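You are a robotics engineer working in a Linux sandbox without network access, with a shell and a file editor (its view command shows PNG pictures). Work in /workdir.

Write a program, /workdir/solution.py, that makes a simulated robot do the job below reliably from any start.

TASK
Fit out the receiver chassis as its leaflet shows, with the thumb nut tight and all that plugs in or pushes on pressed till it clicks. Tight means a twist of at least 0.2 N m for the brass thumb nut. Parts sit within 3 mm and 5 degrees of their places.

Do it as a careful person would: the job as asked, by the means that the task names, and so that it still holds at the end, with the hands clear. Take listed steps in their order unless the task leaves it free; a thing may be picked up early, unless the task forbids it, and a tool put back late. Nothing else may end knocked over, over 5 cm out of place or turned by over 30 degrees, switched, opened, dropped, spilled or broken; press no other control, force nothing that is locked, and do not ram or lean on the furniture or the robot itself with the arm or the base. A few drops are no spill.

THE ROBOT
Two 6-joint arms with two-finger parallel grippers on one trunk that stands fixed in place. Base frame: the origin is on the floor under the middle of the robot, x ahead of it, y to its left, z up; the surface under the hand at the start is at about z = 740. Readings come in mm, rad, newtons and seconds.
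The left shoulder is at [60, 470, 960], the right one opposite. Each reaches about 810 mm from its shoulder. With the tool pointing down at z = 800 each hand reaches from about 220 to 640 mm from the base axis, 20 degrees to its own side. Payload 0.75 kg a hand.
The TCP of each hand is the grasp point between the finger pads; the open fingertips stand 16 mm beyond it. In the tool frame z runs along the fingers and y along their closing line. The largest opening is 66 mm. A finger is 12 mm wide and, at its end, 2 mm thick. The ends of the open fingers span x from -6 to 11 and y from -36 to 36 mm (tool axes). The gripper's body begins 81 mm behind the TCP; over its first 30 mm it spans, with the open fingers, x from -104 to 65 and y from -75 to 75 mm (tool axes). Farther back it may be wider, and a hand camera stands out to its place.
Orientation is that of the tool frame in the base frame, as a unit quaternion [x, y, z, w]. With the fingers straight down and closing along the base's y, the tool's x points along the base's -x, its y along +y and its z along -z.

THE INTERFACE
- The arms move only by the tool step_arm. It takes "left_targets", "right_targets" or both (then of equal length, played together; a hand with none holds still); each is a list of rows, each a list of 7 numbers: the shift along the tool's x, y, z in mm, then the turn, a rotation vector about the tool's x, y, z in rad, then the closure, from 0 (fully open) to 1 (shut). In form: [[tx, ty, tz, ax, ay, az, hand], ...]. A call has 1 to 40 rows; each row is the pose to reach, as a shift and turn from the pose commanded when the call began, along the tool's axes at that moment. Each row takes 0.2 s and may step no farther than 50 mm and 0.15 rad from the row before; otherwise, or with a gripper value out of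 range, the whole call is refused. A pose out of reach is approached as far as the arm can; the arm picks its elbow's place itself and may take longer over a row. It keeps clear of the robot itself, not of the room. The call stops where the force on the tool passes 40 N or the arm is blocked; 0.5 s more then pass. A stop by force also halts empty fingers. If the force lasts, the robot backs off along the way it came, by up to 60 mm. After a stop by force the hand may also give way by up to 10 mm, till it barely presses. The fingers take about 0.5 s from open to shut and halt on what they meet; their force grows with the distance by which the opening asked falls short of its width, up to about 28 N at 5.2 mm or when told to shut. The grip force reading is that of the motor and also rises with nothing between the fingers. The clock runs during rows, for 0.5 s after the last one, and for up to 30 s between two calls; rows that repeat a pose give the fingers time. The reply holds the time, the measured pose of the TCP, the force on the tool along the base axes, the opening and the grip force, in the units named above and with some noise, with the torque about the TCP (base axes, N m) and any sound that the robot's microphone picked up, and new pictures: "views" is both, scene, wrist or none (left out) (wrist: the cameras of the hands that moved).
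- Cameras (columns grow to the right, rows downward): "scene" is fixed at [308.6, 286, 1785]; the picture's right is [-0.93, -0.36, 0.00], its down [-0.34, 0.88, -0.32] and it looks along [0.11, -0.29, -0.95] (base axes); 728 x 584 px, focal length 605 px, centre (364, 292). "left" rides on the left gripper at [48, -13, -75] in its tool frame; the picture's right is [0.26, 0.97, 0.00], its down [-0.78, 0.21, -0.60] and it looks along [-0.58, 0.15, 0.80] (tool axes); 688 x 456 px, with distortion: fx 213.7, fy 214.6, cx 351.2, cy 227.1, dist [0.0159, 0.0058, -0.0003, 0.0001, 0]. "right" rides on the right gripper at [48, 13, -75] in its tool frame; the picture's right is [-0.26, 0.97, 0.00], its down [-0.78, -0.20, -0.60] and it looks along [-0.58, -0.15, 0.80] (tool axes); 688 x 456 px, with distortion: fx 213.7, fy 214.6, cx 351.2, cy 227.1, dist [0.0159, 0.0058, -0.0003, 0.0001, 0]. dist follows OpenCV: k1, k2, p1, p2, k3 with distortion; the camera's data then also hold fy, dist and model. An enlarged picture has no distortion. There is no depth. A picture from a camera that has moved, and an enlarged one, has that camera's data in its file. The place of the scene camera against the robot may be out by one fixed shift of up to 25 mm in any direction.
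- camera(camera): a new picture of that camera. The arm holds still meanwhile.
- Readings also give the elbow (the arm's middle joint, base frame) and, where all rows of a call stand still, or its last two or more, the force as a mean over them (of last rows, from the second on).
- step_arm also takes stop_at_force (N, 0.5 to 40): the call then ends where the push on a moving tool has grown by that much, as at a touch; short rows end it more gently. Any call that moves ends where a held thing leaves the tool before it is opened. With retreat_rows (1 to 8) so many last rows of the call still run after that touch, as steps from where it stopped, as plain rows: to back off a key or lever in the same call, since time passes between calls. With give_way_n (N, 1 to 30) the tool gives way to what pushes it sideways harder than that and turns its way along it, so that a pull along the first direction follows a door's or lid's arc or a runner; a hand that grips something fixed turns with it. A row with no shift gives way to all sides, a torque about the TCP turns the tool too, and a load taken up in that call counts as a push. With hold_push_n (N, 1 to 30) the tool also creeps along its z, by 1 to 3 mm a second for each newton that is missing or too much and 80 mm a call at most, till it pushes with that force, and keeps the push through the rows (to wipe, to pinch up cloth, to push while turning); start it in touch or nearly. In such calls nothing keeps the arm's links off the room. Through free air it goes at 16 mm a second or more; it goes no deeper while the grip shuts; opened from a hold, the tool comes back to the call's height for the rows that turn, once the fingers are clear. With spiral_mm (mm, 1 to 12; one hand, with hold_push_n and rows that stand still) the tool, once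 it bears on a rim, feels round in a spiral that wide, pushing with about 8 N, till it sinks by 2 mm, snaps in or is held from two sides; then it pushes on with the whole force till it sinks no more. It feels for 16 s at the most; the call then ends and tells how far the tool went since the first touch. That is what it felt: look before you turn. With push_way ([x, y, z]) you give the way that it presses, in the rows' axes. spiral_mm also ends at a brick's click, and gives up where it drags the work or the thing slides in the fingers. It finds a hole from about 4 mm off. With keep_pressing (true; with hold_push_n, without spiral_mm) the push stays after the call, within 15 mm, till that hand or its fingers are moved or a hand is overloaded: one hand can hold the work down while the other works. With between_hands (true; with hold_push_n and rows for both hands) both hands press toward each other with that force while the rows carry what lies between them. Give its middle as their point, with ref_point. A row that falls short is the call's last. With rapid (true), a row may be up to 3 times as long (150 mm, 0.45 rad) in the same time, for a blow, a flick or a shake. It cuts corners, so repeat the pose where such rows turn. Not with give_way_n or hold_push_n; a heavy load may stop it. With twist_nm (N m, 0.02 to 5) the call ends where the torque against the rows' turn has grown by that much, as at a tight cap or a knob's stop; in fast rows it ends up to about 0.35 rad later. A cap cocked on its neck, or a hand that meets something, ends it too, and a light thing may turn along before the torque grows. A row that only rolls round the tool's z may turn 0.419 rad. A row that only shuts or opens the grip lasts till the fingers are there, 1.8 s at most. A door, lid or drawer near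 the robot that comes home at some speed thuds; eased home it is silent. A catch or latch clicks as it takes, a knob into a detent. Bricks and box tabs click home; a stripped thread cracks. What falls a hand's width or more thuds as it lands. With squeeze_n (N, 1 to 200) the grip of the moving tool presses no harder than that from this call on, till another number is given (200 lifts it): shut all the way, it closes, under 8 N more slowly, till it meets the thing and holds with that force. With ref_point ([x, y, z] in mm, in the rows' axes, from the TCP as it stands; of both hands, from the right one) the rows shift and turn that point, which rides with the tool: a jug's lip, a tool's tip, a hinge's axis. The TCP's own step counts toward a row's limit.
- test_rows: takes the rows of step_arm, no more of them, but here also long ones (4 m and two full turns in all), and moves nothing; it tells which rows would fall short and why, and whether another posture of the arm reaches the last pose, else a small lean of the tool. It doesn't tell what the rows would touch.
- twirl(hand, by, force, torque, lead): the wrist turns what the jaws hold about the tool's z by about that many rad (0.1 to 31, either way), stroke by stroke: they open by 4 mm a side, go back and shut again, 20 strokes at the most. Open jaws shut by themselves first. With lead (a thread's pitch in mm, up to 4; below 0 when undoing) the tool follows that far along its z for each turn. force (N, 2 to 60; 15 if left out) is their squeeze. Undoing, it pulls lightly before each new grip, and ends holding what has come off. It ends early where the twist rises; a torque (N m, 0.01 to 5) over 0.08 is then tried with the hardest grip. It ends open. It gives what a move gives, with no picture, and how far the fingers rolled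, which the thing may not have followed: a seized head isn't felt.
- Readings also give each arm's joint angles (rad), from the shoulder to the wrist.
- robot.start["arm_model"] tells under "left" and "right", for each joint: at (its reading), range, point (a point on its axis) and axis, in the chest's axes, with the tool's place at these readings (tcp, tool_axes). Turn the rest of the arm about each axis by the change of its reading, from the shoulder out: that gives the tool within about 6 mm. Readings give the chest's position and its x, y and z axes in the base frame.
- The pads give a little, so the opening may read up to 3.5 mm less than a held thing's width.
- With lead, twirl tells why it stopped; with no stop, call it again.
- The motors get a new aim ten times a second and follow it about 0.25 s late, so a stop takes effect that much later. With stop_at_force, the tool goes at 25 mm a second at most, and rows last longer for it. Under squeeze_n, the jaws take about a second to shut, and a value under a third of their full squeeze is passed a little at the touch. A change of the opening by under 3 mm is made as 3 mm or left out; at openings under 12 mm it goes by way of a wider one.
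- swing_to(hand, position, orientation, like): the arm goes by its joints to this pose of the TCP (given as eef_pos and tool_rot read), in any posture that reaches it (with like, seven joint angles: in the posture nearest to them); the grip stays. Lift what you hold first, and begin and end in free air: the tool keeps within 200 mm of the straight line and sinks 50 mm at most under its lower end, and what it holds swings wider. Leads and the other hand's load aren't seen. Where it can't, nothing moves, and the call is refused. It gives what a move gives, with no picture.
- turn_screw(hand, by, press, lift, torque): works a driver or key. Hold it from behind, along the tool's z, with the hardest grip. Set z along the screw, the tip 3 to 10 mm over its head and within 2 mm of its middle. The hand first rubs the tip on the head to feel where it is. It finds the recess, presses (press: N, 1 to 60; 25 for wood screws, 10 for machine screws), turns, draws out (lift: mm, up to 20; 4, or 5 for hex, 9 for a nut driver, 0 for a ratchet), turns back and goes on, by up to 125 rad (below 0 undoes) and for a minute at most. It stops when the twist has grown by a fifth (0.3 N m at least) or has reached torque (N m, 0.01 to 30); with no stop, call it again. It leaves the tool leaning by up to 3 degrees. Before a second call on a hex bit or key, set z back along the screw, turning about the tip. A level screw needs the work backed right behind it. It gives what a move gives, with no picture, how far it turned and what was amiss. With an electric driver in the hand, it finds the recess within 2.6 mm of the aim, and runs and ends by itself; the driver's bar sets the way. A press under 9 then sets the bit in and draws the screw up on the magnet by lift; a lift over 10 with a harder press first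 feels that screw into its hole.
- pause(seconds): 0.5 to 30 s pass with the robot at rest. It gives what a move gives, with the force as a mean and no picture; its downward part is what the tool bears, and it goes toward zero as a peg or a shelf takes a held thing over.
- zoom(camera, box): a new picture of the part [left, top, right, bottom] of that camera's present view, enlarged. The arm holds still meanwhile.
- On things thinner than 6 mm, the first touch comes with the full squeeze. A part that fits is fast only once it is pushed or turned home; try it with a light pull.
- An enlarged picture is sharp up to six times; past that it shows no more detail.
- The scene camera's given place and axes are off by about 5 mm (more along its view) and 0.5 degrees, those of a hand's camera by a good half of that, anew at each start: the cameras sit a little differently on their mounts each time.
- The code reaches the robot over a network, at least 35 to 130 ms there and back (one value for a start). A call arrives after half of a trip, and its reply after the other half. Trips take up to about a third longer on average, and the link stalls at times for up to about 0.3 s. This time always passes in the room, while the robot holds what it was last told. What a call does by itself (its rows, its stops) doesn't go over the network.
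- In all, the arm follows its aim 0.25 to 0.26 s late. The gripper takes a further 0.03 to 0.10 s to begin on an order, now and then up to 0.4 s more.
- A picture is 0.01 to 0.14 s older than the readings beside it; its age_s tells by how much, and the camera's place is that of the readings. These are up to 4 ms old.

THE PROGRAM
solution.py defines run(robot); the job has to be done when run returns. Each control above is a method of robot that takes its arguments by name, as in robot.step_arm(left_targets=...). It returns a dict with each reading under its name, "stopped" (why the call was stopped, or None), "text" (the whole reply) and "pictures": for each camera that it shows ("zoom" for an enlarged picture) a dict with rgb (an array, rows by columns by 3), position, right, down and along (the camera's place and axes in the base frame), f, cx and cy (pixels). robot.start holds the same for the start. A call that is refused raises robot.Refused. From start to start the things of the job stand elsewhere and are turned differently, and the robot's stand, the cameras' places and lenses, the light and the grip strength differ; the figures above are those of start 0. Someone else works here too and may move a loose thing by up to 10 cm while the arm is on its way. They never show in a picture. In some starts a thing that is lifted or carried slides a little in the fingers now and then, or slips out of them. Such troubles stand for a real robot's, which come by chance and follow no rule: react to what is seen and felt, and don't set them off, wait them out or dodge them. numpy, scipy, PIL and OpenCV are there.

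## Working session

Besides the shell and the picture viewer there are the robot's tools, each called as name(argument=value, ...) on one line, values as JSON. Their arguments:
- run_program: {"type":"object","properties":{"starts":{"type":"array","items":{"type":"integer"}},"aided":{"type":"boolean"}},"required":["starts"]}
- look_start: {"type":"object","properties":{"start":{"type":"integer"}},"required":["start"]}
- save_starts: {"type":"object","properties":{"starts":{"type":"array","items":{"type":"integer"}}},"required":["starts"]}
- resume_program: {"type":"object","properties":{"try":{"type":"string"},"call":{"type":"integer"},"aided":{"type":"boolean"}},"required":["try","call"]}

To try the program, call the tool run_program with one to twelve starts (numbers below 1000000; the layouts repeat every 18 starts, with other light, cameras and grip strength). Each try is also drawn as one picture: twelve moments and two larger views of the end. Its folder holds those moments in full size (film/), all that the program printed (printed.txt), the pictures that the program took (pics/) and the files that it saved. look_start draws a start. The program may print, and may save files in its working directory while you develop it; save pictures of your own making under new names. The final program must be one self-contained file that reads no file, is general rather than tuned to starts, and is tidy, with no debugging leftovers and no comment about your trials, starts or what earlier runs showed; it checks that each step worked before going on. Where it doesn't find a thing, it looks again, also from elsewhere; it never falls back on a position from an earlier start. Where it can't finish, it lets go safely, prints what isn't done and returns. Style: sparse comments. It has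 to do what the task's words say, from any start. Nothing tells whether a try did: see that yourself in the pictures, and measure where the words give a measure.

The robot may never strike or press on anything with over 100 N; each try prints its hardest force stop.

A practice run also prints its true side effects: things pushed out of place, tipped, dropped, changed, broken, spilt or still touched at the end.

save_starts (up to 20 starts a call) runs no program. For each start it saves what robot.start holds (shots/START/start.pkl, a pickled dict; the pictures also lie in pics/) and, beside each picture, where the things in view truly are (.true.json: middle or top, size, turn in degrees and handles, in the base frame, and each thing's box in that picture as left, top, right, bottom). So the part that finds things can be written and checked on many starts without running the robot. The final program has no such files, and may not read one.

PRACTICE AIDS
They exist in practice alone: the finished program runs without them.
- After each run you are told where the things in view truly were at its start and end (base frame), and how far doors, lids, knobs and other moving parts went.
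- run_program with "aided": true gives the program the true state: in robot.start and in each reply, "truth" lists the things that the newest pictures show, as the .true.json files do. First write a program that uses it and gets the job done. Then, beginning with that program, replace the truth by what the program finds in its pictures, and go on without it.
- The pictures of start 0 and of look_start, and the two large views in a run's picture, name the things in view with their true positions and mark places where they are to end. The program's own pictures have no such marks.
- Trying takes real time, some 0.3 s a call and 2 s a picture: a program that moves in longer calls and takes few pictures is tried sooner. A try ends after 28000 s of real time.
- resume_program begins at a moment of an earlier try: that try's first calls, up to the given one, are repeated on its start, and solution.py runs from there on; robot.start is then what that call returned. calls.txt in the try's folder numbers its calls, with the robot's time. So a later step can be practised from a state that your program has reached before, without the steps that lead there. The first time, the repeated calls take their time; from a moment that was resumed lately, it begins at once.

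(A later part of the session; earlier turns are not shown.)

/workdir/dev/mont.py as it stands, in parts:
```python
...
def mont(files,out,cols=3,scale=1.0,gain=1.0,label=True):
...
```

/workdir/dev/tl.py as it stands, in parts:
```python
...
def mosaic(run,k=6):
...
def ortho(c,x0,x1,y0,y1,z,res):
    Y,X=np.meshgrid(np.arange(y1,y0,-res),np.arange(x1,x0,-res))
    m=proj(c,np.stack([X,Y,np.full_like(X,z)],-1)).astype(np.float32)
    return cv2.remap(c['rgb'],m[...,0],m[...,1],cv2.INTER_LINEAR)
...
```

```bash
cd /workdir; cat src/f_chain.py src/g_hand.py src/h_arm.py; cat dev/x.sh dev/build.sh dev/xb.py
```

```text
# ---------------------------------------------------------------- arm geometry

JOINTS = [0, 1, 3, 4, 5, 6]


class Chain:
    """The six joints of one arm, from the robot's own description."""

    def __init__(self, start, side):
        model = start["arm_model"][side]
        chest = pose(start["chest position"], np.array(start["chest axes"], float).T)
        self.at, self.range = np.array(model["at"])[JOINTS], np.array(model["range"])[JOINTS]
        self.points = apply(chest, np.array(model["point"])[JOINTS])
        self.axes = unit(np.array(model["axis"], float)[JOINTS] @ chest[:3, :3].T)
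        u, _, v = np.linalg.svd(np.array(model["tool_axes"], float).T)
        self.tool = chest @ pose(model["tcp"], u @ v)
        self.cross = np.array([np.cross(np.eye(3), axis) for axis in self.axes])
        self.shoulder = self.points[1]

    def links(self, q):
        """Tool pose, and the point and the axis of each joint."""
        angle = (q - self.at)[:, None, None]
        turns = np.eye(3) + np.sin(angle) * self.cross + (1 - np.cos(angle)) * (self.cross @ self.cross)
        R, p = np.eye(3), np.zeros(3)
        points, axes = np.empty((6, 3)), np.empty((6, 3))
        for j in range(6):
            points[j], axes[j] = R @ self.points[j] + p, R @ self.axes[j]
            R = R @ turns[j]
            p = points[j] - R @ self.points[j]
        return pose(p, R) @ self.tool, points, axes

    def forward(self, q):
        return self.links(q)[0]

    def jacobian(self, q):
        T, points, axes = self.links(q)
        return T, np.vstack([np.cross(axes, T[:3, 3] - points).T, axes.T])

    def weight(self, q):
        """The torque of the arm's own weight about each joint, N m."""
        T, points, axes = self.links(q)
        centres = [0.4 * points[1] + 0.6 * points[2], 0.6 * points[2] + 0.4 * points[4], 0.2 * points[2] + 0.8 * points[4],
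                   0.5 * (points[4] + points[5]), apply(T, (-12, 0, -100))]
        masses = np.array([0.8, 0.4, 0.4, 0.12, 0.75])
        levers = np.cross(np.array(centres)[None] - points[:, None], -9.81e-3 * UP)
        return (np.einsum("jc,jmc->jm", axes, levers) * np.triu(np.ones((6, 5)), -1)) @ masses

    def solve(self, target, q):
        """Joint angles near q that give the target, or None."""
        scale = np.array([1, 1, 1, 200, 200, 200.0])
        for _ in range(40):
            T, J = self.jacobian(q)
            miss, J = gap(target, T) * scale, J * scale[:, None]
            if norm(miss) < 0.02:
                return q
            step = np.linalg.solve(J.T @ J + (1 + norm(miss)) * np.eye(6), J.T @ miss)
            q = np.clip(q + step * min(1, 0.5 / max(norm(step), 1e-9)), *self.range.T)
        return None


# ---------------------------------------------------------------- the hand

# One finger in tool axes; y counts from its inner face at the tip.
FINGER_RIMS = np.array([[(-2.1, 0, 16), (-22.05, 5.45, -40)], [(7.65, 0, 16), (-2.1, 0, 16)], [(7.65, 2.5, 16), (14.1, 15.3, -15)]])
FINGER_PARTS = [
    box((-2.2, 7.8), (0, 2.5), (16,)) + box((-19.5, 18), (4.7, 23), (-32,)),
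    box((-19.5, 19), (4.7, 23), (-32,)) + box((-23, 25), (5.5, 26), (-39,)) + box((-25, 27), (6.5, 26), (-48,)) + box((-19, 19), (6.5, 26), (-56, -73)),
]


def both_fingers(points, opening):
    one = np.asarray(points, float) + [0, opening / 2, 0]
    return np.stack([one, one * [1, -1, 1]])


def hide_fingers(view, mount, opening):
    for part in FINGER_PARTS:
        for finger in both_fingers(part, opening):
            points = apply(inverse(mount), finger)
            points[:, 2] = np.maximum(points[:, 2], 3)
            cv2.fillConvexPoly(view.hidden, cv2.convexHull(view.pixels(points).round().astype(np.int32)), 1)
    view.hidden = cv2.dilate(view.hidden, np.ones((7, 7), np.uint8))


def find_mount(looks, mount):
    """Where the camera sits in the tool frame, from the fingers' outline in (view, opening) pairs."""
    shares = np.linspace(0.04, 0.96, 14)[:, None]
    rims = FINGER_RIMS[:, :1] + shares * (FINGER_RIMS[:, 1:] - FINGER_RIMS[:, :1])
    grid3 = np.stack(np.meshgrid(*[np.arange(-9, 9.1, 1.0)] * 3), -1).reshape(-1, 3)
    cases, score = [], 0
    for view, opening in looks:
        points = both_fingers(rims, opening)
        pixels = view.pixels(apply(inverse(mount), points))
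        inside = view.pixels(apply(inverse(mount), both_fingers([(2, 4, -5)], opening)))[:, None]
        normals = unit(np.gradient(pixels, axis=2))[..., ::-1] * [1, -1]
        normals *= np.sign(((pixels - inside) * normals).sum(-1, keepdims=True))
        points, normals = points.reshape(-1, 3), normals.reshape(-1, 2)
        cases.append((view, points, normals))
        pixels = view.pixels(apply(inverse(mount), points[None, ::2] - grid3[:, None]))
        inner, outer = (np.log(view.sample(pixels + k * normals[::2]).mean(-1) + 15) for k in (-2.5, 2.5))
        score = score + np.clip(outer - inner, -0.3, 0.6).mean(1)
    state = np.r_[grid3[score.argmax()], 0, 0, 0]
    prior = np.linalg.inv(spreads(5, 0.005))
    for reach in (6, 4, 2.5, 2.5):
        camera, rows = nudged(mount, state), []
        offsets = np.arange(-reach, reach + 0.1, 0.25)
        for view, points, normals in cases:
            local = apply(inverse(camera), points)
            line = view.pixels(local)[:, None] + offsets[:, None] * normals[:, None]
            rise = (view.sample(line + normals[:, None]) - view.sample(line - normals[:, None])).mean(-1)
            pull = np.einsum("ni,nij->nj", normals, view.slopes(local)) @ camera[:3, :3].T
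            rows.append((-np.c_[pull, np.cross(points - camera[:3, 3], pull)], offsets[rise.argmax(1)], np.clip(rise.max(1) / 20, 0, 1)))
        J, miss, trust = (np.concatenate(r) for r in zip(*rows))
        step = np.zeros(6)
        for _ in range(6):
            weight = trust / (1 + ((miss - J @ step) / (reach / 3)) ** 2) ** 2 / 4
            step = np.linalg.solve(J.T @ (J * weight[:, None]) + prior, J.T @ (weight * miss) - prior @ state)
        state += step
    return nudged(mount, state), float(np.mean((np.abs(miss - J @ step) < 1.2) * trust))


def rough_camera(view, camera, spread, bodies):
    """The camera pose, within its spread, at which the bodies' colours fall best on the picture."""
    pixels = np.stack(np.meshgrid(*[np.arange(4, n - 4, 5.0) for n in view.size]), -1)
    rays, eye = view.rays(pixels.reshape(-1, 2)) @ camera[:3, :3].T, camera[:3, 3]
    depth, colour, owner = cast(eye, rays, bodies)
    depth = np.where(owner >= 0, depth, (TABLE - eye[2]) / np.minimum(rays[:, 2], -1e-3))
    points = eye + rays * depth[:, None]
    usable = view.shows(apply(inverse(camera), points)) & (depth < 420)
    marked = np.array([isinstance(b.shape, Round) for b in bodies] + [False])[owner]
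    around = cv2.dilate(marked.reshape(pixels.shape[:2]).astype(np.uint8), np.ones((7, 7))).ravel() > 0
    on, off = np.flatnonzero(usable & marked), np.flatnonzero(usable & around & ~marked)
    if min(len(on), len(off)) < 20:
        return camera
    plain = np.percentile(view.sample(pixels.reshape(1, -1, 2)[:, off])[0] / colour[off], 60, axis=0)
    dice = np.random.default_rng(0)
    odds = np.sqrt(1 / np.bincount(owner[on])[owner[on]])
    picks = np.r_[dice.choice(on, 240, p=odds / odds.sum()), dice.choice(off, 120)]
    wanted, local = tints(colour[picks]), (points[picks] - eye).astype(np.float32)
    mean, cover = np.zeros(6), spread
    for blur in (5, 4, 3, 2.5, 2, 1.5):
        picture = tints(cv2.GaussianBlur(view.rgb, (0, 0), blur) / plain)
        picture[view.hidden > 0] = 0
        twists = dice.multivariate_normal(mean, cover, 1500 if blur == 5 else 400)
        moved = ((local - twists[:, None, :3]) @ (turn(twists[:, 3:]) @ camera[:3, :3])).astype(np.float32)
        seen = cv2.remap(picture, view.pixels(moved).astype(np.float32), None, cv2.INTER_NEAREST)
        score = np.where(seen[..., 0] == 0, 0.35, alike(seen, wanted)).mean(1)
        score -= 0.002 * np.einsum("ni,ij,nj->n", twists, np.linalg.inv(spread), twists)
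        best = twists[np.argsort(-score)[:25]]
        mean, cover = best.mean(0), 1.3 * np.cov(best.T) + 0.002 * spread
    return nudged(camera, mean)


# ---------------------------------------------------------------- moving an arm

SAG = np.array([0, -2.5, -2.8, -8, -6, 0]) * 1e-3       # rad of extra command per N m of weight
STICTION = np.array([4, 13, 7, 3, 3, 5]) * 1e-3         # rad by which a moving joint trails
WIDEST = 66.0
PIVOT = pose((550, 0, 780))
WANDER = spreads(0.8, 0.004)


class Trouble(Exception):
    pass


def lever(arm):
    """Carries a twist over to a point that lies by arm beyond its own."""
    A = np.eye(6)
    A[:3, 3:] = np.cross(arm, np.eye(3))
    return A


def tool_axes(azimuth, tilt):
    """Fingers leaning outward along the azimuth, with a level closing line."""
    return turn(azimuth * UP) @ turn([0, np.pi - tilt, 0])


def between(A, B, pitch=30.0, angle=0.1):
    twist = gap(B, A)
    n = int(max(1, np.ceil(norm(twist[:3]) / pitch), np.ceil(norm(twist[3:]) / angle)))
    return [nudged(A, twist * k / n) for k in range(1, n + 1)]


class Arm:
    """One arm. Poses are true ones; a Kalman filter tracks how the readings differ from them.

    The errors are six joint offsets and three twists: of the base, of the tool, and a local one that fades with travel.
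    """

    def __init__(self, robot, side):
        self.robot, self.side, self.sign = robot, side, 1 if side == "left" else -1
        self.chain = Chain(robot.start, side)
        self.errors = np.zeros(24)
        self.doubt = block_diag(np.diag(np.array([15, 10, 15, 50, 25, 50]) ** 2 * 1e-6),
                                spreads((15, 15, 8), 0.007), spreads(1.5, 0.004), WANDER)
        self.take(robot.start)
        self.seen_from = self.read
        self.mount = inverse(self.read) @ View(robot.start["pictures"][side]).given
        self.command = self.chain.forward(self.q + SAG * self.chain.weight(self.q))
        self.closure, self.held, self.hold = 0.0, None, None

    def take(self, reply):
        self.reply = reply
        self.read = pose(reply[self.side + "_eef_pos"], Rotation.from_quat(reply[self.side + "_tool_rot"]).as_matrix())
        joints = np.array(reply[self.side + "_joint angles"])[JOINTS]
        exact = self.chain.solve(self.read, joints)
        self.q = joints if exact is None or np.abs(exact - joints).max() > 0.01 else exact
        self.opening = reply[self.side + "_opening"]
        self.force = np.array(reply[self.side + "_ft_force"], float)
        self.moment = np.array(reply[self.side + "_moment"], float)
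        return reply

    def frames(self):
        base, tool = self.errors[6:12], self.errors[12:18]
        return nudged(PIVOT, base) @ inverse(PIVOT), nudged(np.eye(4), tool)

    @property
    def tool(self):
        base, tool = self.frames()
        return nudged(base @ self.chain.forward(self.q + self.errors[:6]) @ tool, self.errors[18:])

    def joints_for(self, target, near):
        base, tool = self.frames()
        q = self.chain.solve(inverse(base) @ nudged(target, -self.errors[18:]) @ inverse(tool), near + self.errors[:6])
        return None if q is None else q - self.errors[:6]

    def expect_camera(self):
        """The camera's pose, its spread, and how it depends on the errors."""
        moved = gap(self.read, self.seen_from)
        self.seen_from = self.read
        keep = np.r_[np.ones(18), np.full(6, np.exp(-(norm(moved[:3]) + 150 * norm(moved[3:]) + 4) / 80))]
        self.errors *= keep
        self.doubt *= np.outer(keep, keep)
        self.doubt[18:, 18:] += (1 - keep[-1] ** 2) * WANDER
        T = self.tool
        camera, axes = T @ self.mount, T[:3, :3]
        H = lever(camera[:3, 3] - T[:3, 3]) @ np.hstack([self.chain.jacobian(self.q + self.errors[:6])[1], lever(T[:3, 3] - PIVOT[:3, 3]),
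                                                         block_diag(axes, axes), np.eye(6)])
        return camera, H @ self.doubt @ H.T, H

    def learn(self, expected, fit):
        camera, spread, H = expected
        gain = self.doubt @ H.T @ np.linalg.inv(spread)
        self.errors += gain @ gap(fit.camera, camera)
        self.doubt -= gain @ (spread - fit.spread) @ gain.T

    def send(self, commands, **options):
        """Plays commanded poses. After a stop or a press, the command is reckoned anew from the readings."""
        rows, last = [], self.command
        for command in commands:
            rows += between(last, command, 48, 0.145)
            last = command
        for first in range(0, len(rows), 40):
            part = rows[first:first + 40]
            steps = [gap(inverse(self.command) @ row, np.eye(4)) for row in part]
            extra = options if first + 40 >= len(rows) else {k: v for k, v in options.items() if k != "views"}
            self.take(self.robot.step_arm(**{self.side + "_targets": [[*map(float, s), float(self.closure)] for s in steps]}, **extra))
            self.command = part[-1]
            if self.reply["stopped"] or "hold_push_n" in options:
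                self.command = self.chain.forward(self.q + SAG * self.chain.weight(self.q))
                break
        return self.reply

    def lead(self):
        """How far each joint's command is ahead of it, beyond what its weight needs."""
        commanded = self.chain.solve(self.command, self.q)
        return np.zeros(6) if commanded is None else commanded - self.q - SAG * self.chain.weight(self.q)

    def commands(self, path):
        """Commands that allow for sag and stiction along a path."""
        q, lead, commands = self.q, np.clip(self.lead(), -1.6 * STICTION, 1.6 * STICTION), []
        anchor = q
        for target in path:
            q = self.joints_for(target, q)
            if q is None:
                raise Trouble("a pose is out of reach")
            way = np.sign(q - anchor)
            share = np.clip(np.abs(q - anchor) / 0.003 - 0.4, 0, 1)
            lead = lead + share * way * np.maximum(STICTION - way * lead, 0)
            anchor = np.where(share > 0.99, q, anchor)
            commands.append(self.chain.forward(q + SAG * self.chain.weight(q) + lead))
        return commands

    def follow(self, path, wait=0, **options):
        commands = self.commands(path)
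        return self.send(commands + commands[-1:] * wait, **options)

    def go(self, *targets, pitch=30.0, **options):
        path = [self.tool]
        for target in targets:
            path += between(path[-1], target, pitch)
        return self.follow(path[1:], **options)

    def settle(self, target, within, point=(0, 0, 0), tries=6):
        """Small corrections till a point of the tool lies within so many mm (level, upright) of where it should."""
        for attempt in range(tries + 1):
            miss = apply(target, point) - apply(self.tool, point)
            if norm(miss[:2]) < within[0] and abs(miss[2]) < within[1] and norm(gap(target, self.tool)[3:]) < 0.025:
                return True
            if attempt < tries:
                self.follow([target])
        return False

    def swing(self, target):
        """Goes by the joints; this also makes the command known again."""
        q = self.joints_for(target, self.q)
        command = self.chain.forward(q + SAG * self.chain.weight(q))
        self.take(self.robot.swing_to(hand=self.side, position=command[:3, 3].tolist(), like=np.insert(q, 2, 0).tolist(),
                                      orientation=Rotation.from_matrix(command[:3, :3]).as_quat().tolist()))
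        self.command = command

    def jaws(self, opening, **options):
        self.closure = float(np.clip(1 - opening / WIDEST, 0, 1))
        return self.send([self.command] * 2, **options)

    def view(self):
        picture = self.reply.get("pictures", {}).get(self.side)
        if picture is None:
            picture = self.take(self.robot.camera(camera=self.side))["pictures"][self.side]
        view = View(picture)
        hide_fingers(view, self.mount, self.opening)
        return view


cd /workdir; cat src/[a-g]*.py dev/xb.py dev/$1.py > solution.py; python3 -c "import ast;ast.parse(open('solution.py').read())"
cd /workdir; cat src/*.py > dev/sol.py

# ---- experiment helpers
import pickle, time
LOG=[]
def aim(az, tilt, roll=0):
    a, t = np.radians([az, tilt])
    z = np.array([np.sin(t)*np.cos(a), np.sin(t)*np.sin(a), -np.cos(t)])
    y = np.array([-np.sin(a), np.cos(a), 0])
    return np.column_stack([np.cross(y, z), y, z])@turn([0,0,np.radians(roll)])
class XArm:
    def __init__(s, robot, side):
        s.robot, s.side = robot, side
        s.chain=Chain(robot.start,side); s.take(robot.start); s.cmd=s.T.copy(); s.g=0; s.tag=''
    def take(s, r):
        s.r=r; s.T=pose(r[s.side+'_eef_pos'],Rotation.from_quat(r[s.side+'_tool_rot']).as_matrix()); s.q=np.array(r[s.side+'_joint angles'])[JOINTS]
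        return r
    def log(s,what,**kw):
        LOG.append(dict(side=s.side,what=what,tag=s.tag,cmd=s.cmd.copy(),g=s.g,r=s.r,**kw))
    def swing(s,T,like=None):
        kw={} if like is None else dict(like=[float(v) for v in np.insert(like,2,0)])
        s.take(s.robot.swing_to(hand=s.side,position=[float(v) for v in T[:3,3]],orientation=[float(v) for v in Rotation.from_matrix(T[:3,:3]).as_quat()],**kw))
        s.cmd=T.copy(); s.log('swing'); return s.r
    def play(s,poses,g=None,**kw):
        if g is not None: s.g=g
        rows=[]
        for T in poses:
            D=inverse(s.cmd)@T; rows.append([*map(float,D[:3,3]),*map(float,turn_of(D[:3,:3])),float(s.g)])
        s.take(s.robot.step_arm(**{s.side+'_targets':rows},**kw)); s.cmd=poses[-1].copy(); s.log('play',poses=poses,kw=kw); return s.r
    def go(s,T,g=None,step=30,rstep=.1,hold=0,**kw):
        d=gap(T,s.cmd); n=int(max(1,np.ceil(norm(d[:3])/step),np.ceil(norm(d[3:])/rstep)))
        return s.play([nudged(s.cmd,d*k/n) for k in range(1,n+1)]+[T]*hold,g,**kw)
    def pause(s,t):
        s.take(s.robot.pause(seconds=t)); s.log('pause')
def dump():
    pickle.dump(LOG,open('log.pkl','wb'))
def run(robot):
    np.set_printoptions(precision=3,suppress=True,linewidth=200)
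    try: main(robot)
    finally: dump()
```

View /workdir/pics/leaf.png

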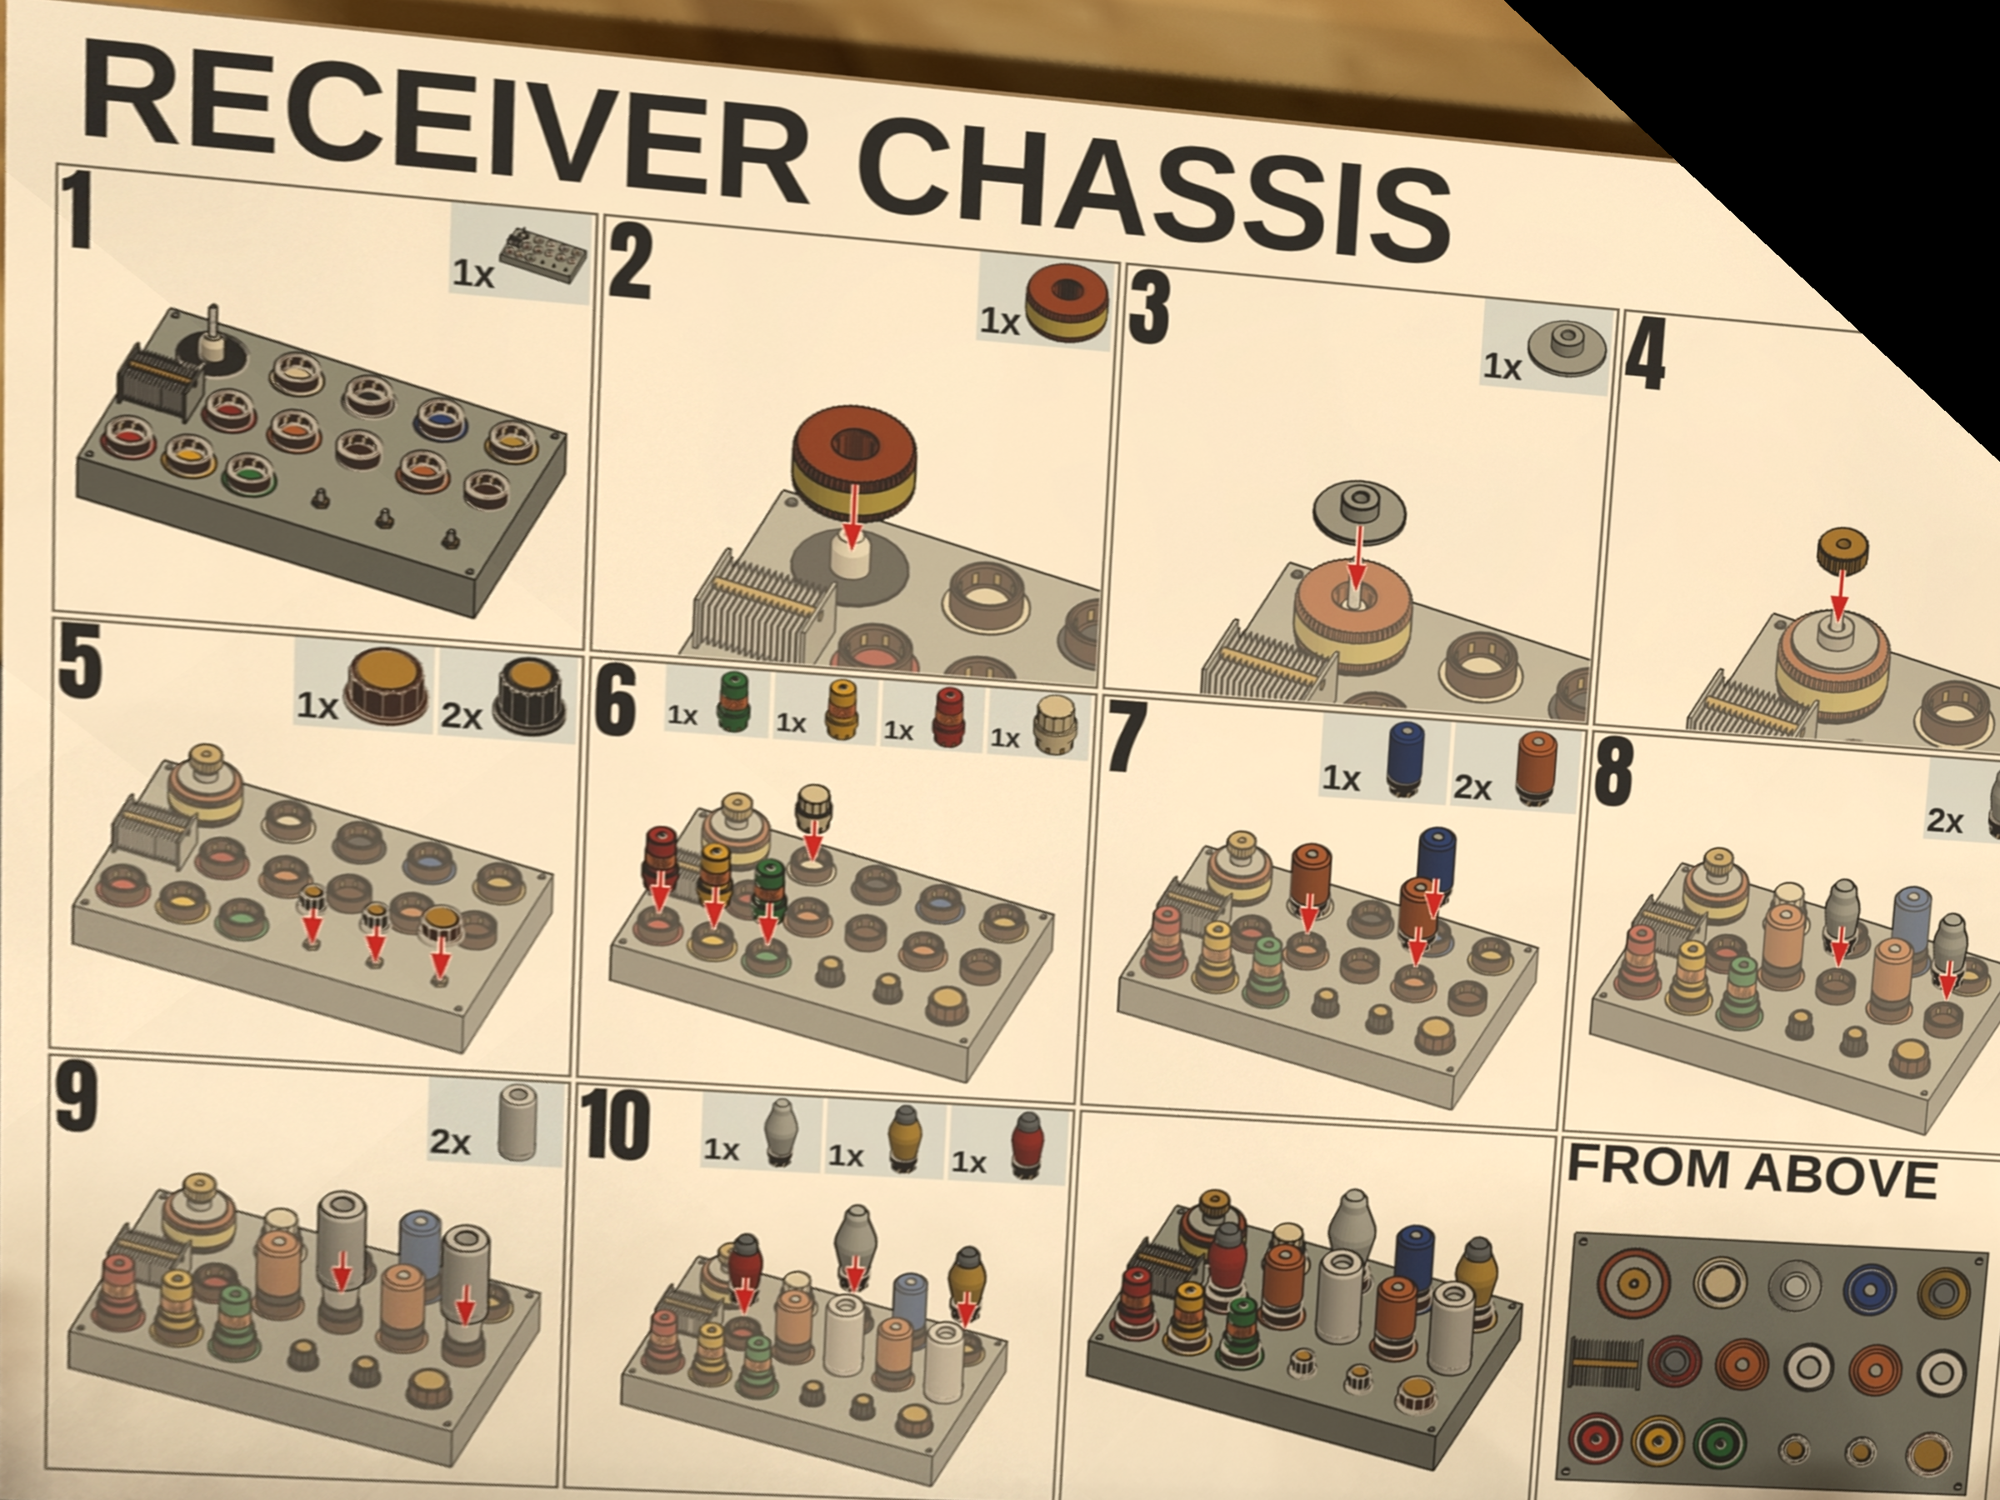

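```bash
cd /workdir; ls start0/pics shots/0 shots/0/pics; cat dev/t_scene.py; cat dev/tl.py; cat dev/mfit.py; cat dev/e5.py; cat dev/mont.py
```

```text
shots/0:
pics
start.pkl

shots/0/pics:
000_left.json
000_left.png
000_left.true.json
000_right.json
000_right.png
000_right.true.json
000_scene.json
000_scene.png
000_scene.true.json

start0/pics:
000_left.json
000_left.png
000_right.json
000_right.png
000_scene.json
000_scene.png
import sys; sys.path.insert(0,'/workdir/dev')
from mfit import *
import time
NAMES={'ring transformer':'transformer','clamping plate':'plate','brass thumb nut':'nut','small black knob':'black knob','brown tuning knob':'brown knob','cream voltage plug':'voltage plug','red coil':'red coil','yellow coil':'yellow coil','green coil':'green coil','copper coil can':'copper can','big blue capacitor':'capacitor','short clear tube':'short tube','silver screening can':'screen'}
def survey(n,k=3):
    c=mosaic(glob.glob(f'/workdir/runs/00[567]_start{n}')[0])
    if k!=6: c=dict(c,rgb=cv2.resize(c['rgb'],None,fx=k/6,fy=k/6,interpolation=cv2.INTER_AREA),f=c['f']*k/6,cx=c['cx']*k/6,cy=c['cy']*k/6)
    return mview(c)
def rigid(A,B):
    a,b=A.mean(0),B.mean(0); u,_,v=np.linalg.svd((B-b).T@(A-a)); return (A-a)@(u@v).T+b
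if __name__=='__main__':
  for n in map(int,sys.argv[1:]):
    v=survey(n); t=time.time()
    S=Search(v,v.given,grid((300,700),(-300,400),10,TABLE))
    ch=S.chassis(); B=chassis_bodies(ch)
    fit=Fit([v],v.given,spreads(25,.009),B,range(len(B)),(10,5,2.5))
    S.camera=fit.camera; t1=time.time()
    found,offers=find_parts(S,[k for st in STEPS for k,_ in st],B,table_places(ch,3))
    T=truth(n); A=[];Bt=[]
    for t_ in T:
        c=[b for b in found if b.kind==NAMES[t_['name']]]
        b=min(c,key=lambda b:norm(b.foot[:2]-t_['centre'][:2])) if c else None
        if b is None or norm(b.foot[:2]-t_['centre'][:2])>40: print('  MISS',t_['name'],t_['centre'],b and b.foot.round())
        else: A.append(b.foot[:2]);Bt.append(t_['centre'][:2])
    e=np.linalg.norm(rigid(np.array(A),np.array(Bt))-Bt,axis=1)
    low=sorted(found,key=lambda b:b.worth[0])[:2]
    fl=[o for o in offers if all(norm(o[3].foot-b.foot)>8 or b.kind!=o[3].kind for b in found)]; fl=sorted(fl,key=lambda o:-o[0])[:2]
    print(n,ch[:2,3].round(),np.degrees(turn_of(ch[:3,:3])[2]).round(1),'ov %.2f'%fit.overall,len(found),'err %.1f %.1f'%(e.mean(),e.max()),'t %.1f %.1f'%(t1-t,time.time()-t1),[(b.kind,*np.round(b.worth[1:],2).tolist()) for b in low],'false',[(o[3].kind,*np.round(o[1:3],2).tolist()) for o in fl])
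    pickle.dump((fit.camera,ch,[(b.kind,b.foot) for b in found]),open(f'/workdir/dev/scene{n}.pkl','wb'))
def aligned(n):
    cam,ch,F=pickle.load(open(f'/workdir/dev/scene{n}.pkl','rb')); T=truth(n); A=[];Bt=[]
    for t in T:
        k=NAMES[t['name']]
        if k in('plate','screen','short tube','nut'): continue
        A.append(min([f for kk,f in F if kk==k],key=lambda f:norm(f[:2]-t['centre'][:2]))[:2]);Bt.append(t['centre'][:2])
    A=np.array(A);Bt=np.array(Bt);a,b=A.mean(0),Bt.mean(0); u,_,v=np.linalg.svd((A-a).T@(Bt-b)); R=u@v
    return cam,ch,[(NAMES[t['name']],np.r_[R@(np.array(t['centre'][:2])-b)+a,740]) for t in T]+[(k,f) for k,f in F if k in('red tube','yellow tube')]
import numpy as np, cv2, json, glob, pickle, os
from PIL import Image
def loadpic(f):
    d=json.load(open(f[:-4]+'.json')); d={k:(np.array(v) if isinstance(v,list) else v) for k,v in d.items()}
    d['rgb']=np.array(Image.open(f).convert('RGB')); return d
def axes(d):
    R=np.array([d['right'],d['down'],d['along']],float).T
    u,_,v=np.linalg.svd(R); return u@v
def mosaic(run,k=6):
    s=loadpic(sorted(glob.glob(run+'/pics/*_scene.png'))[-1])
    H,W=s['rgb'].shape[:2]
    M=cv2.resize(s['rgb'],(W*k,H*k),interpolation=cv2.INTER_CUBIC)
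    f=s['f']*k;cx=s['cx']*k;cy=s['cy']*k
    for fn in sorted(glob.glob(run+'/pics/*_zoom.png')):
        z=loadpic(fn); a=f/z['f']
        # pixel centre convention: index+0.5
        A=np.array([[a,0,cx-a*z['cx']+.5*a-.5],[0,a,cy-a*z['cy']+.5*a-.5]])
        cv2.warpAffine(z['rgb'],A,(W*k,H*k),dst=M,flags=cv2.INTER_NEAREST if abs(a-1)<2e-3 else cv2.INTER_LINEAR,borderMode=cv2.BORDER_TRANSPARENT)
    return dict(rgb=M,f=f,cx=cx,cy=cy,position=s['position'],R=axes(s))
def proj(c,P):
    d=(np.asarray(P,float)-c['position'])@c['R']
    return np.stack([c['cx']+c['f']*d[...,0]/d[...,2]-.5,c['cy']+c['f']*d[...,1]/d[...,2]-.5],-1)
def back(c,uv,z):
    uv=np.asarray(uv,float)
    d=np.stack([(uv[...,0]+.5-c['cx'])/c['f'],(uv[...,1]+.5-c['cy'])/c['f'],np.ones(uv.shape[:-1])],-1)@c['R'].T
    return c['position']+d*((z-c['position'][2])/d[...,2])[...,None]
def facing(c,p,w,h,res):
    p=np.array(p,float); a=p-c['position'];a/=np.linalg.norm(a)
    r=np.cross(a,[0,0,1.]);r/=np.linalg.norm(r);dn=np.cross(a,r)
    u,v=np.meshgrid((np.arange(int(w/res))-w/res/2)*res,(np.arange(int(h/res))-h/res/2)*res)
    m=proj(c,p+u[...,None]*r+v[...,None]*dn).astype(np.float32)
    return cv2.remap(c['rgb'],m[...,0],m[...,1],cv2.INTER_CUBIC)
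def ortho(c,x0,x1,y0,y1,z,res):
    Y,X=np.meshgrid(np.arange(y1,y0,-res),np.arange(x1,x0,-res))
    m=proj(c,np.stack([X,Y,np.full_like(X,z)],-1)).astype(np.float32)
    return cv2.remap(c['rgb'],m[...,0],m[...,1],cv2.INTER_LINEAR)
def truth(n):
    T={}
    for f in glob.glob(f'/workdir/shots/{n}/pics/*.true.json'):
        for t in json.load(open(f))['things']: T[(t['name'],tuple(t['centre']))]=t
    return list(T.values())
def save(im,f='/workdir/pics/m.png',gain=1):
    Image.fromarray(np.clip(im.astype(float)*gain,0,255).astype(np.uint8)).save(f)
# dev: bundle fit of chassis model over scene mosaics
import sys; sys.path.insert(0,'/workdir/dev')
from tl import *
from sol import *
def mview(c,scale=1):
    R=c['R']; return View(dict(rgb=c['rgb'],f=c['f'],cx=c['cx'],cy=c['cy'],position=c['position'],right=R[:,0],down=R[:,1],along=R[:,2]))
def draw(view,camera,bodies,chosen=None,sc=1,gain=1.3,spacing=5,meas=None):
    o=Outline(view,camera,bodies,range(len(bodies)) if chosen is None else chosen,spacing)
    im=np.clip(view.rgb*gain,0,255).astype(np.uint8)
    if sc!=1: im=cv2.resize(im,None,fx=sc,fy=sc,interpolation=cv2.INTER_CUBIC)
    px=view.pixels(apply(inverse(camera),o.world(bodies)))
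    for p,s in zip((px+.5)*sc-.5,o.step): cv2.circle(im,(int(p[0]*16),int(p[1]*16)),12,(0,255,255) if s.any() else (255,0,255),-1,cv2.LINE_AA,4)
    return im,px
def camfit(view,camera,bodies,chosen,reaches):
    for reach in reaches:
        o=Outline(view,camera,bodies,chosen)
        for it in range(3):
            X=o.world(bodies); P=apply(inverse(camera),X); px=view.pixels(P)
            r,w=o.measure(px,reach)
            g=np.einsum('ni,nij->nj',o.normal,view.slopes(P))@camera[:3,:3].T
            J=-np.c_[g,np.cross(X-camera[:3,3],g)]
            d=np.zeros(6)
            for k in range(5):
                W=w/(1+((r-J@d)/(reach/3))**2)**2
                d=np.linalg.solve(J.T@(J*W[:,None])+1e-6*np.eye(6),J.T@(W*r))
            camera=nudged(camera,d)
    return camera,o,r-J@d,w,g
def main(robot):
    L,R=XArm(robot,'left'),XArm(robot,'right')
    rng=np.random.default_rng(1)
    def park(A,sg):
        A.go(pose([280,sg*480,1080],aim(0,0))); A.swing(pose([130,sg*720,1060],aim(sg*75,0)))
    park(R,-1)
    for A,sg in ((L,1),(R,-1)):
        A.go(pose([330,sg*420,1050],aim(0,0))); A.swing(pose([400,sg*200,1000],aim(-sg*35,10)))
        n=0
        while n<34:
            p=np.array([rng.uniform(380,630),sg*rng.uniform(-90,300),rng.uniform(915,960)])
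            az=np.degrees(np.arctan2(p[1]-sg*470,p[0]-60))+rng.uniform(-45,45)
            T=pose(p,aim(az,rng.uniform(5,58),rng.uniform(-8,8)))
            if norm(apply(T,[0,0,-200])-A.chain.shoulder)>590 or norm(apply(T,[0,0,-200])[:2]-A.chain.shoulder[:2])<300: continue
            q=A.chain.solve(T,A.q)
            if q is None or q[4]<.35: continue
            n+=1; A.tag='cal'; A.go(T,hold=1,views='wrist')
            if n%6==0:
                for d in ([0,0,15],[0,0,-15],[8,8,0],[-8,-8,0]): A.tag='small'; A.go(nudged(A.cmd,np.r_[d,0,0,0]),hold=1,views='wrist')
        A.tag=''; A.go(pose([400,sg*200,1000],aim(-sg*35,10)))
        park(A,sg)
import sys
from PIL import Image, ImageDraw
def mont(files,out,cols=3,scale=1.0,gain=1.0,label=True):
    ims=[Image.open(f).convert('RGB') if isinstance(f,str) else Image.fromarray(f) for f in files]
    w=int(max(i.width for i in ims)*scale);h=int(max(i.height for i in ims)*scale)
    W=Image.new('RGB',(w*cols,h*((len(ims)+cols-1)//cols)))
    for k,i in enumerate(ims):
        i=i.resize((int(i.width*scale),int(i.height*scale)),Image.LANCZOS)
        if gain!=1: i=i.point(lambda v:min(255,int(v*gain)))
        if label: ImageDraw.Draw(i).text((3,3),files[k].split('/')[-1] if isinstance(files[k],str) else str(k),fill=(0,255,255))
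        W.paste(i,(w*(k%cols),h*(k//cols)))
    W.save(out)
if __name__=='__main__':
    mont(sys.argv[4:],'/workdir/pics/m.png',int(sys.argv[1]),float(sys.argv[2]),float(sys.argv[3]))
```

View /workdir/start0/pics/000_scene.png

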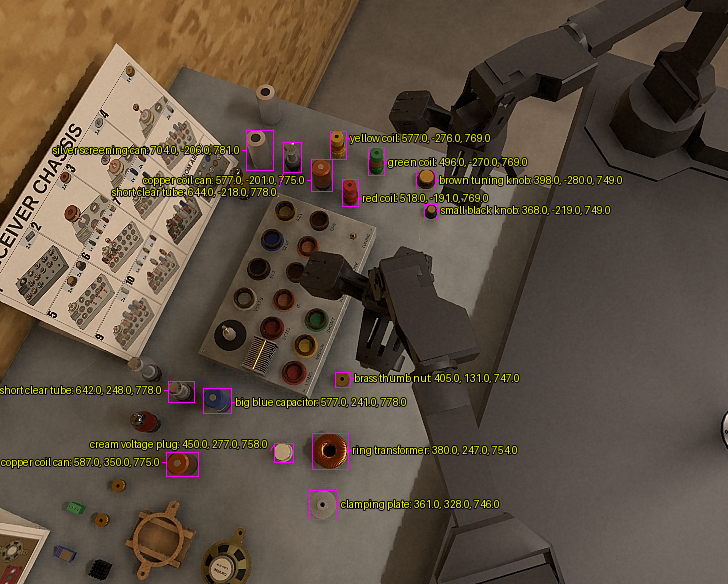

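```bash
cd /workdir; ls runs/005_start0/pics | head -20; ls runs/005_start0/pics | wc -l; f=$(ls runs/005_start0/pics/*zoom.json | head -1); cat $f; python3 -c "
from PIL import Image;import glob
print({Image.open(f).size for f in glob.glob('runs/00*/pics/*zoom.png')})"; head -30 runs/005_start0/calls.txt | cut -c1-250; python3 -c "
import pickle;d=pickle.load(open('shots/0/start.pkl','rb'));print(d.keys());print(d['pictures']['scene'].keys()); print(d['text'][:1500])"
```

```text
000_left.json
000_left.png
000_right.json
000_right.png
000_scene.json
000_scene.png
007_scene.json
007_scene.png
008_zoom.json
008_zoom.png
009_zoom.json
009_zoom.png
010_zoom.json
010_zoom.png
011_zoom.json
011_zoom.png
012_zoom.json
012_zoom.png
013_zoom.json
013_zoom.png
50
{"position": [308.6, 286.0, 1785.0], "right": [-0.9318, -0.363, 0.0], "down": [-0.3444, 0.8839, -0.3165], "along": [0.1149, -0.2949, -0.9486], "f": 3633.1, "cx": 2184.6, "cy": 0.0, "age_s": 0.032}{(728, 584)}
1 3.4 s step_arm
2 6.8 s step_arm
3 9.7 s step_arm
4 13.1 s step_arm
5 13.1 s camera
6 13.2 s zoom
7 13.3 s zoom
8 13.3 s zoom
9 13.4 s zoom
10 13.5 s zoom
11 13.5 s zoom
12 13.6 s zoom
13 13.7 s zoom
14 13.8 s zoom
15 13.8 s zoom
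16 14.0 s zoom
17 14.1 s zoom
18 14.2 s zoom
19 14.2 s zoom
20 14.3 s zoom
21 14.4 s zoom
22 14.4 s zoom
23 14.5 s zoom
24 14.6 s zoom
25 14.7 s zoom
26 14.7 s zoom
dict_keys(['stopped', 'text', 't', 'left_eef_pos', 'left_tool_rot', 'left_ft_force', 'left_moment', 'left_opening', 'left_grasp_force', 'left_joint angles', 'left_elbow', 'right_eef_pos', 'right_tool_rot', 'right_ft_force', 'right_moment', 'right_opening', 'right_grasp_force', 'right_joint angles', 'right_elbow', 'chest position', 'chest axes', 'pictures', 'arm_model'])
dict_keys(['position', 'right', 'down', 'along', 'f', 'cx', 'cy', 'age_s', 'rgb'])
t: 0.0
left_eef_pos: [341.8, 88.1, 1003.7]
left_tool_rot: [0.002, 1.0, 0.01, -0.008]
left_ft_force: [0.5, 0.0, 0.1]
left_moment: [-0.01, -0.01, 0.02]
left_opening: 66.1
left_grasp_force: 0.0
left_joint angles: [0.934, 0.431, 0.0, 1.154, 0.002, 1.581, 0.93]
left_elbow: [166.9, 325.9, 1208.1]
right_eef_pos: [320.1, -149.8, 1015.0]
right_tool_rot: [-0.002, 1.0, -0.009, -0.007]
right_ft_force: [0.6, 0.0, -0.2]
right_moment: [0.02, -0.03, -0.05]
right_opening: 66.1
right_grasp_force: 0.2
right_joint angles: [0.888, 0.201, 0.0, 1.461, 0.0, 1.503, 0.883]
right_elbow: [135.1, -378.0, 1242.0]
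chest position: [-0.2, 0.1, 960.1]
chest axes: [[1.0, 0.0, 0.0], [0.0, 1.0, 0.0], [0.0, 0.0, 1.0]]
```

```bash
cd /workdir; cat > dev/lay.py <<'E'
import sys; sys.path.insert(0,'/workdir/dev')
from t_scene import *
ims=[]
for n in map(int,sys.argv[1:]):
    c=mosaic(glob.glob(f'/workdir/runs/00[567]_start{n}')[0])
    cam,ch,F=pickle.load(open(f'/workdir/dev/scene{n}.pkl','rb'))
    c['position']=cam[:3,3]; c['R']=cam[:3,:3]
    ims.append(ortho(c,230,900,-430,520,740,1.5))
from mont import mont
mont(ims,'/workdir/pics/m.png',3,1,1.3)
E
python3 dev/lay.py 0 1 2 3 4 5 6 7 8
```

```text
(no output)
```

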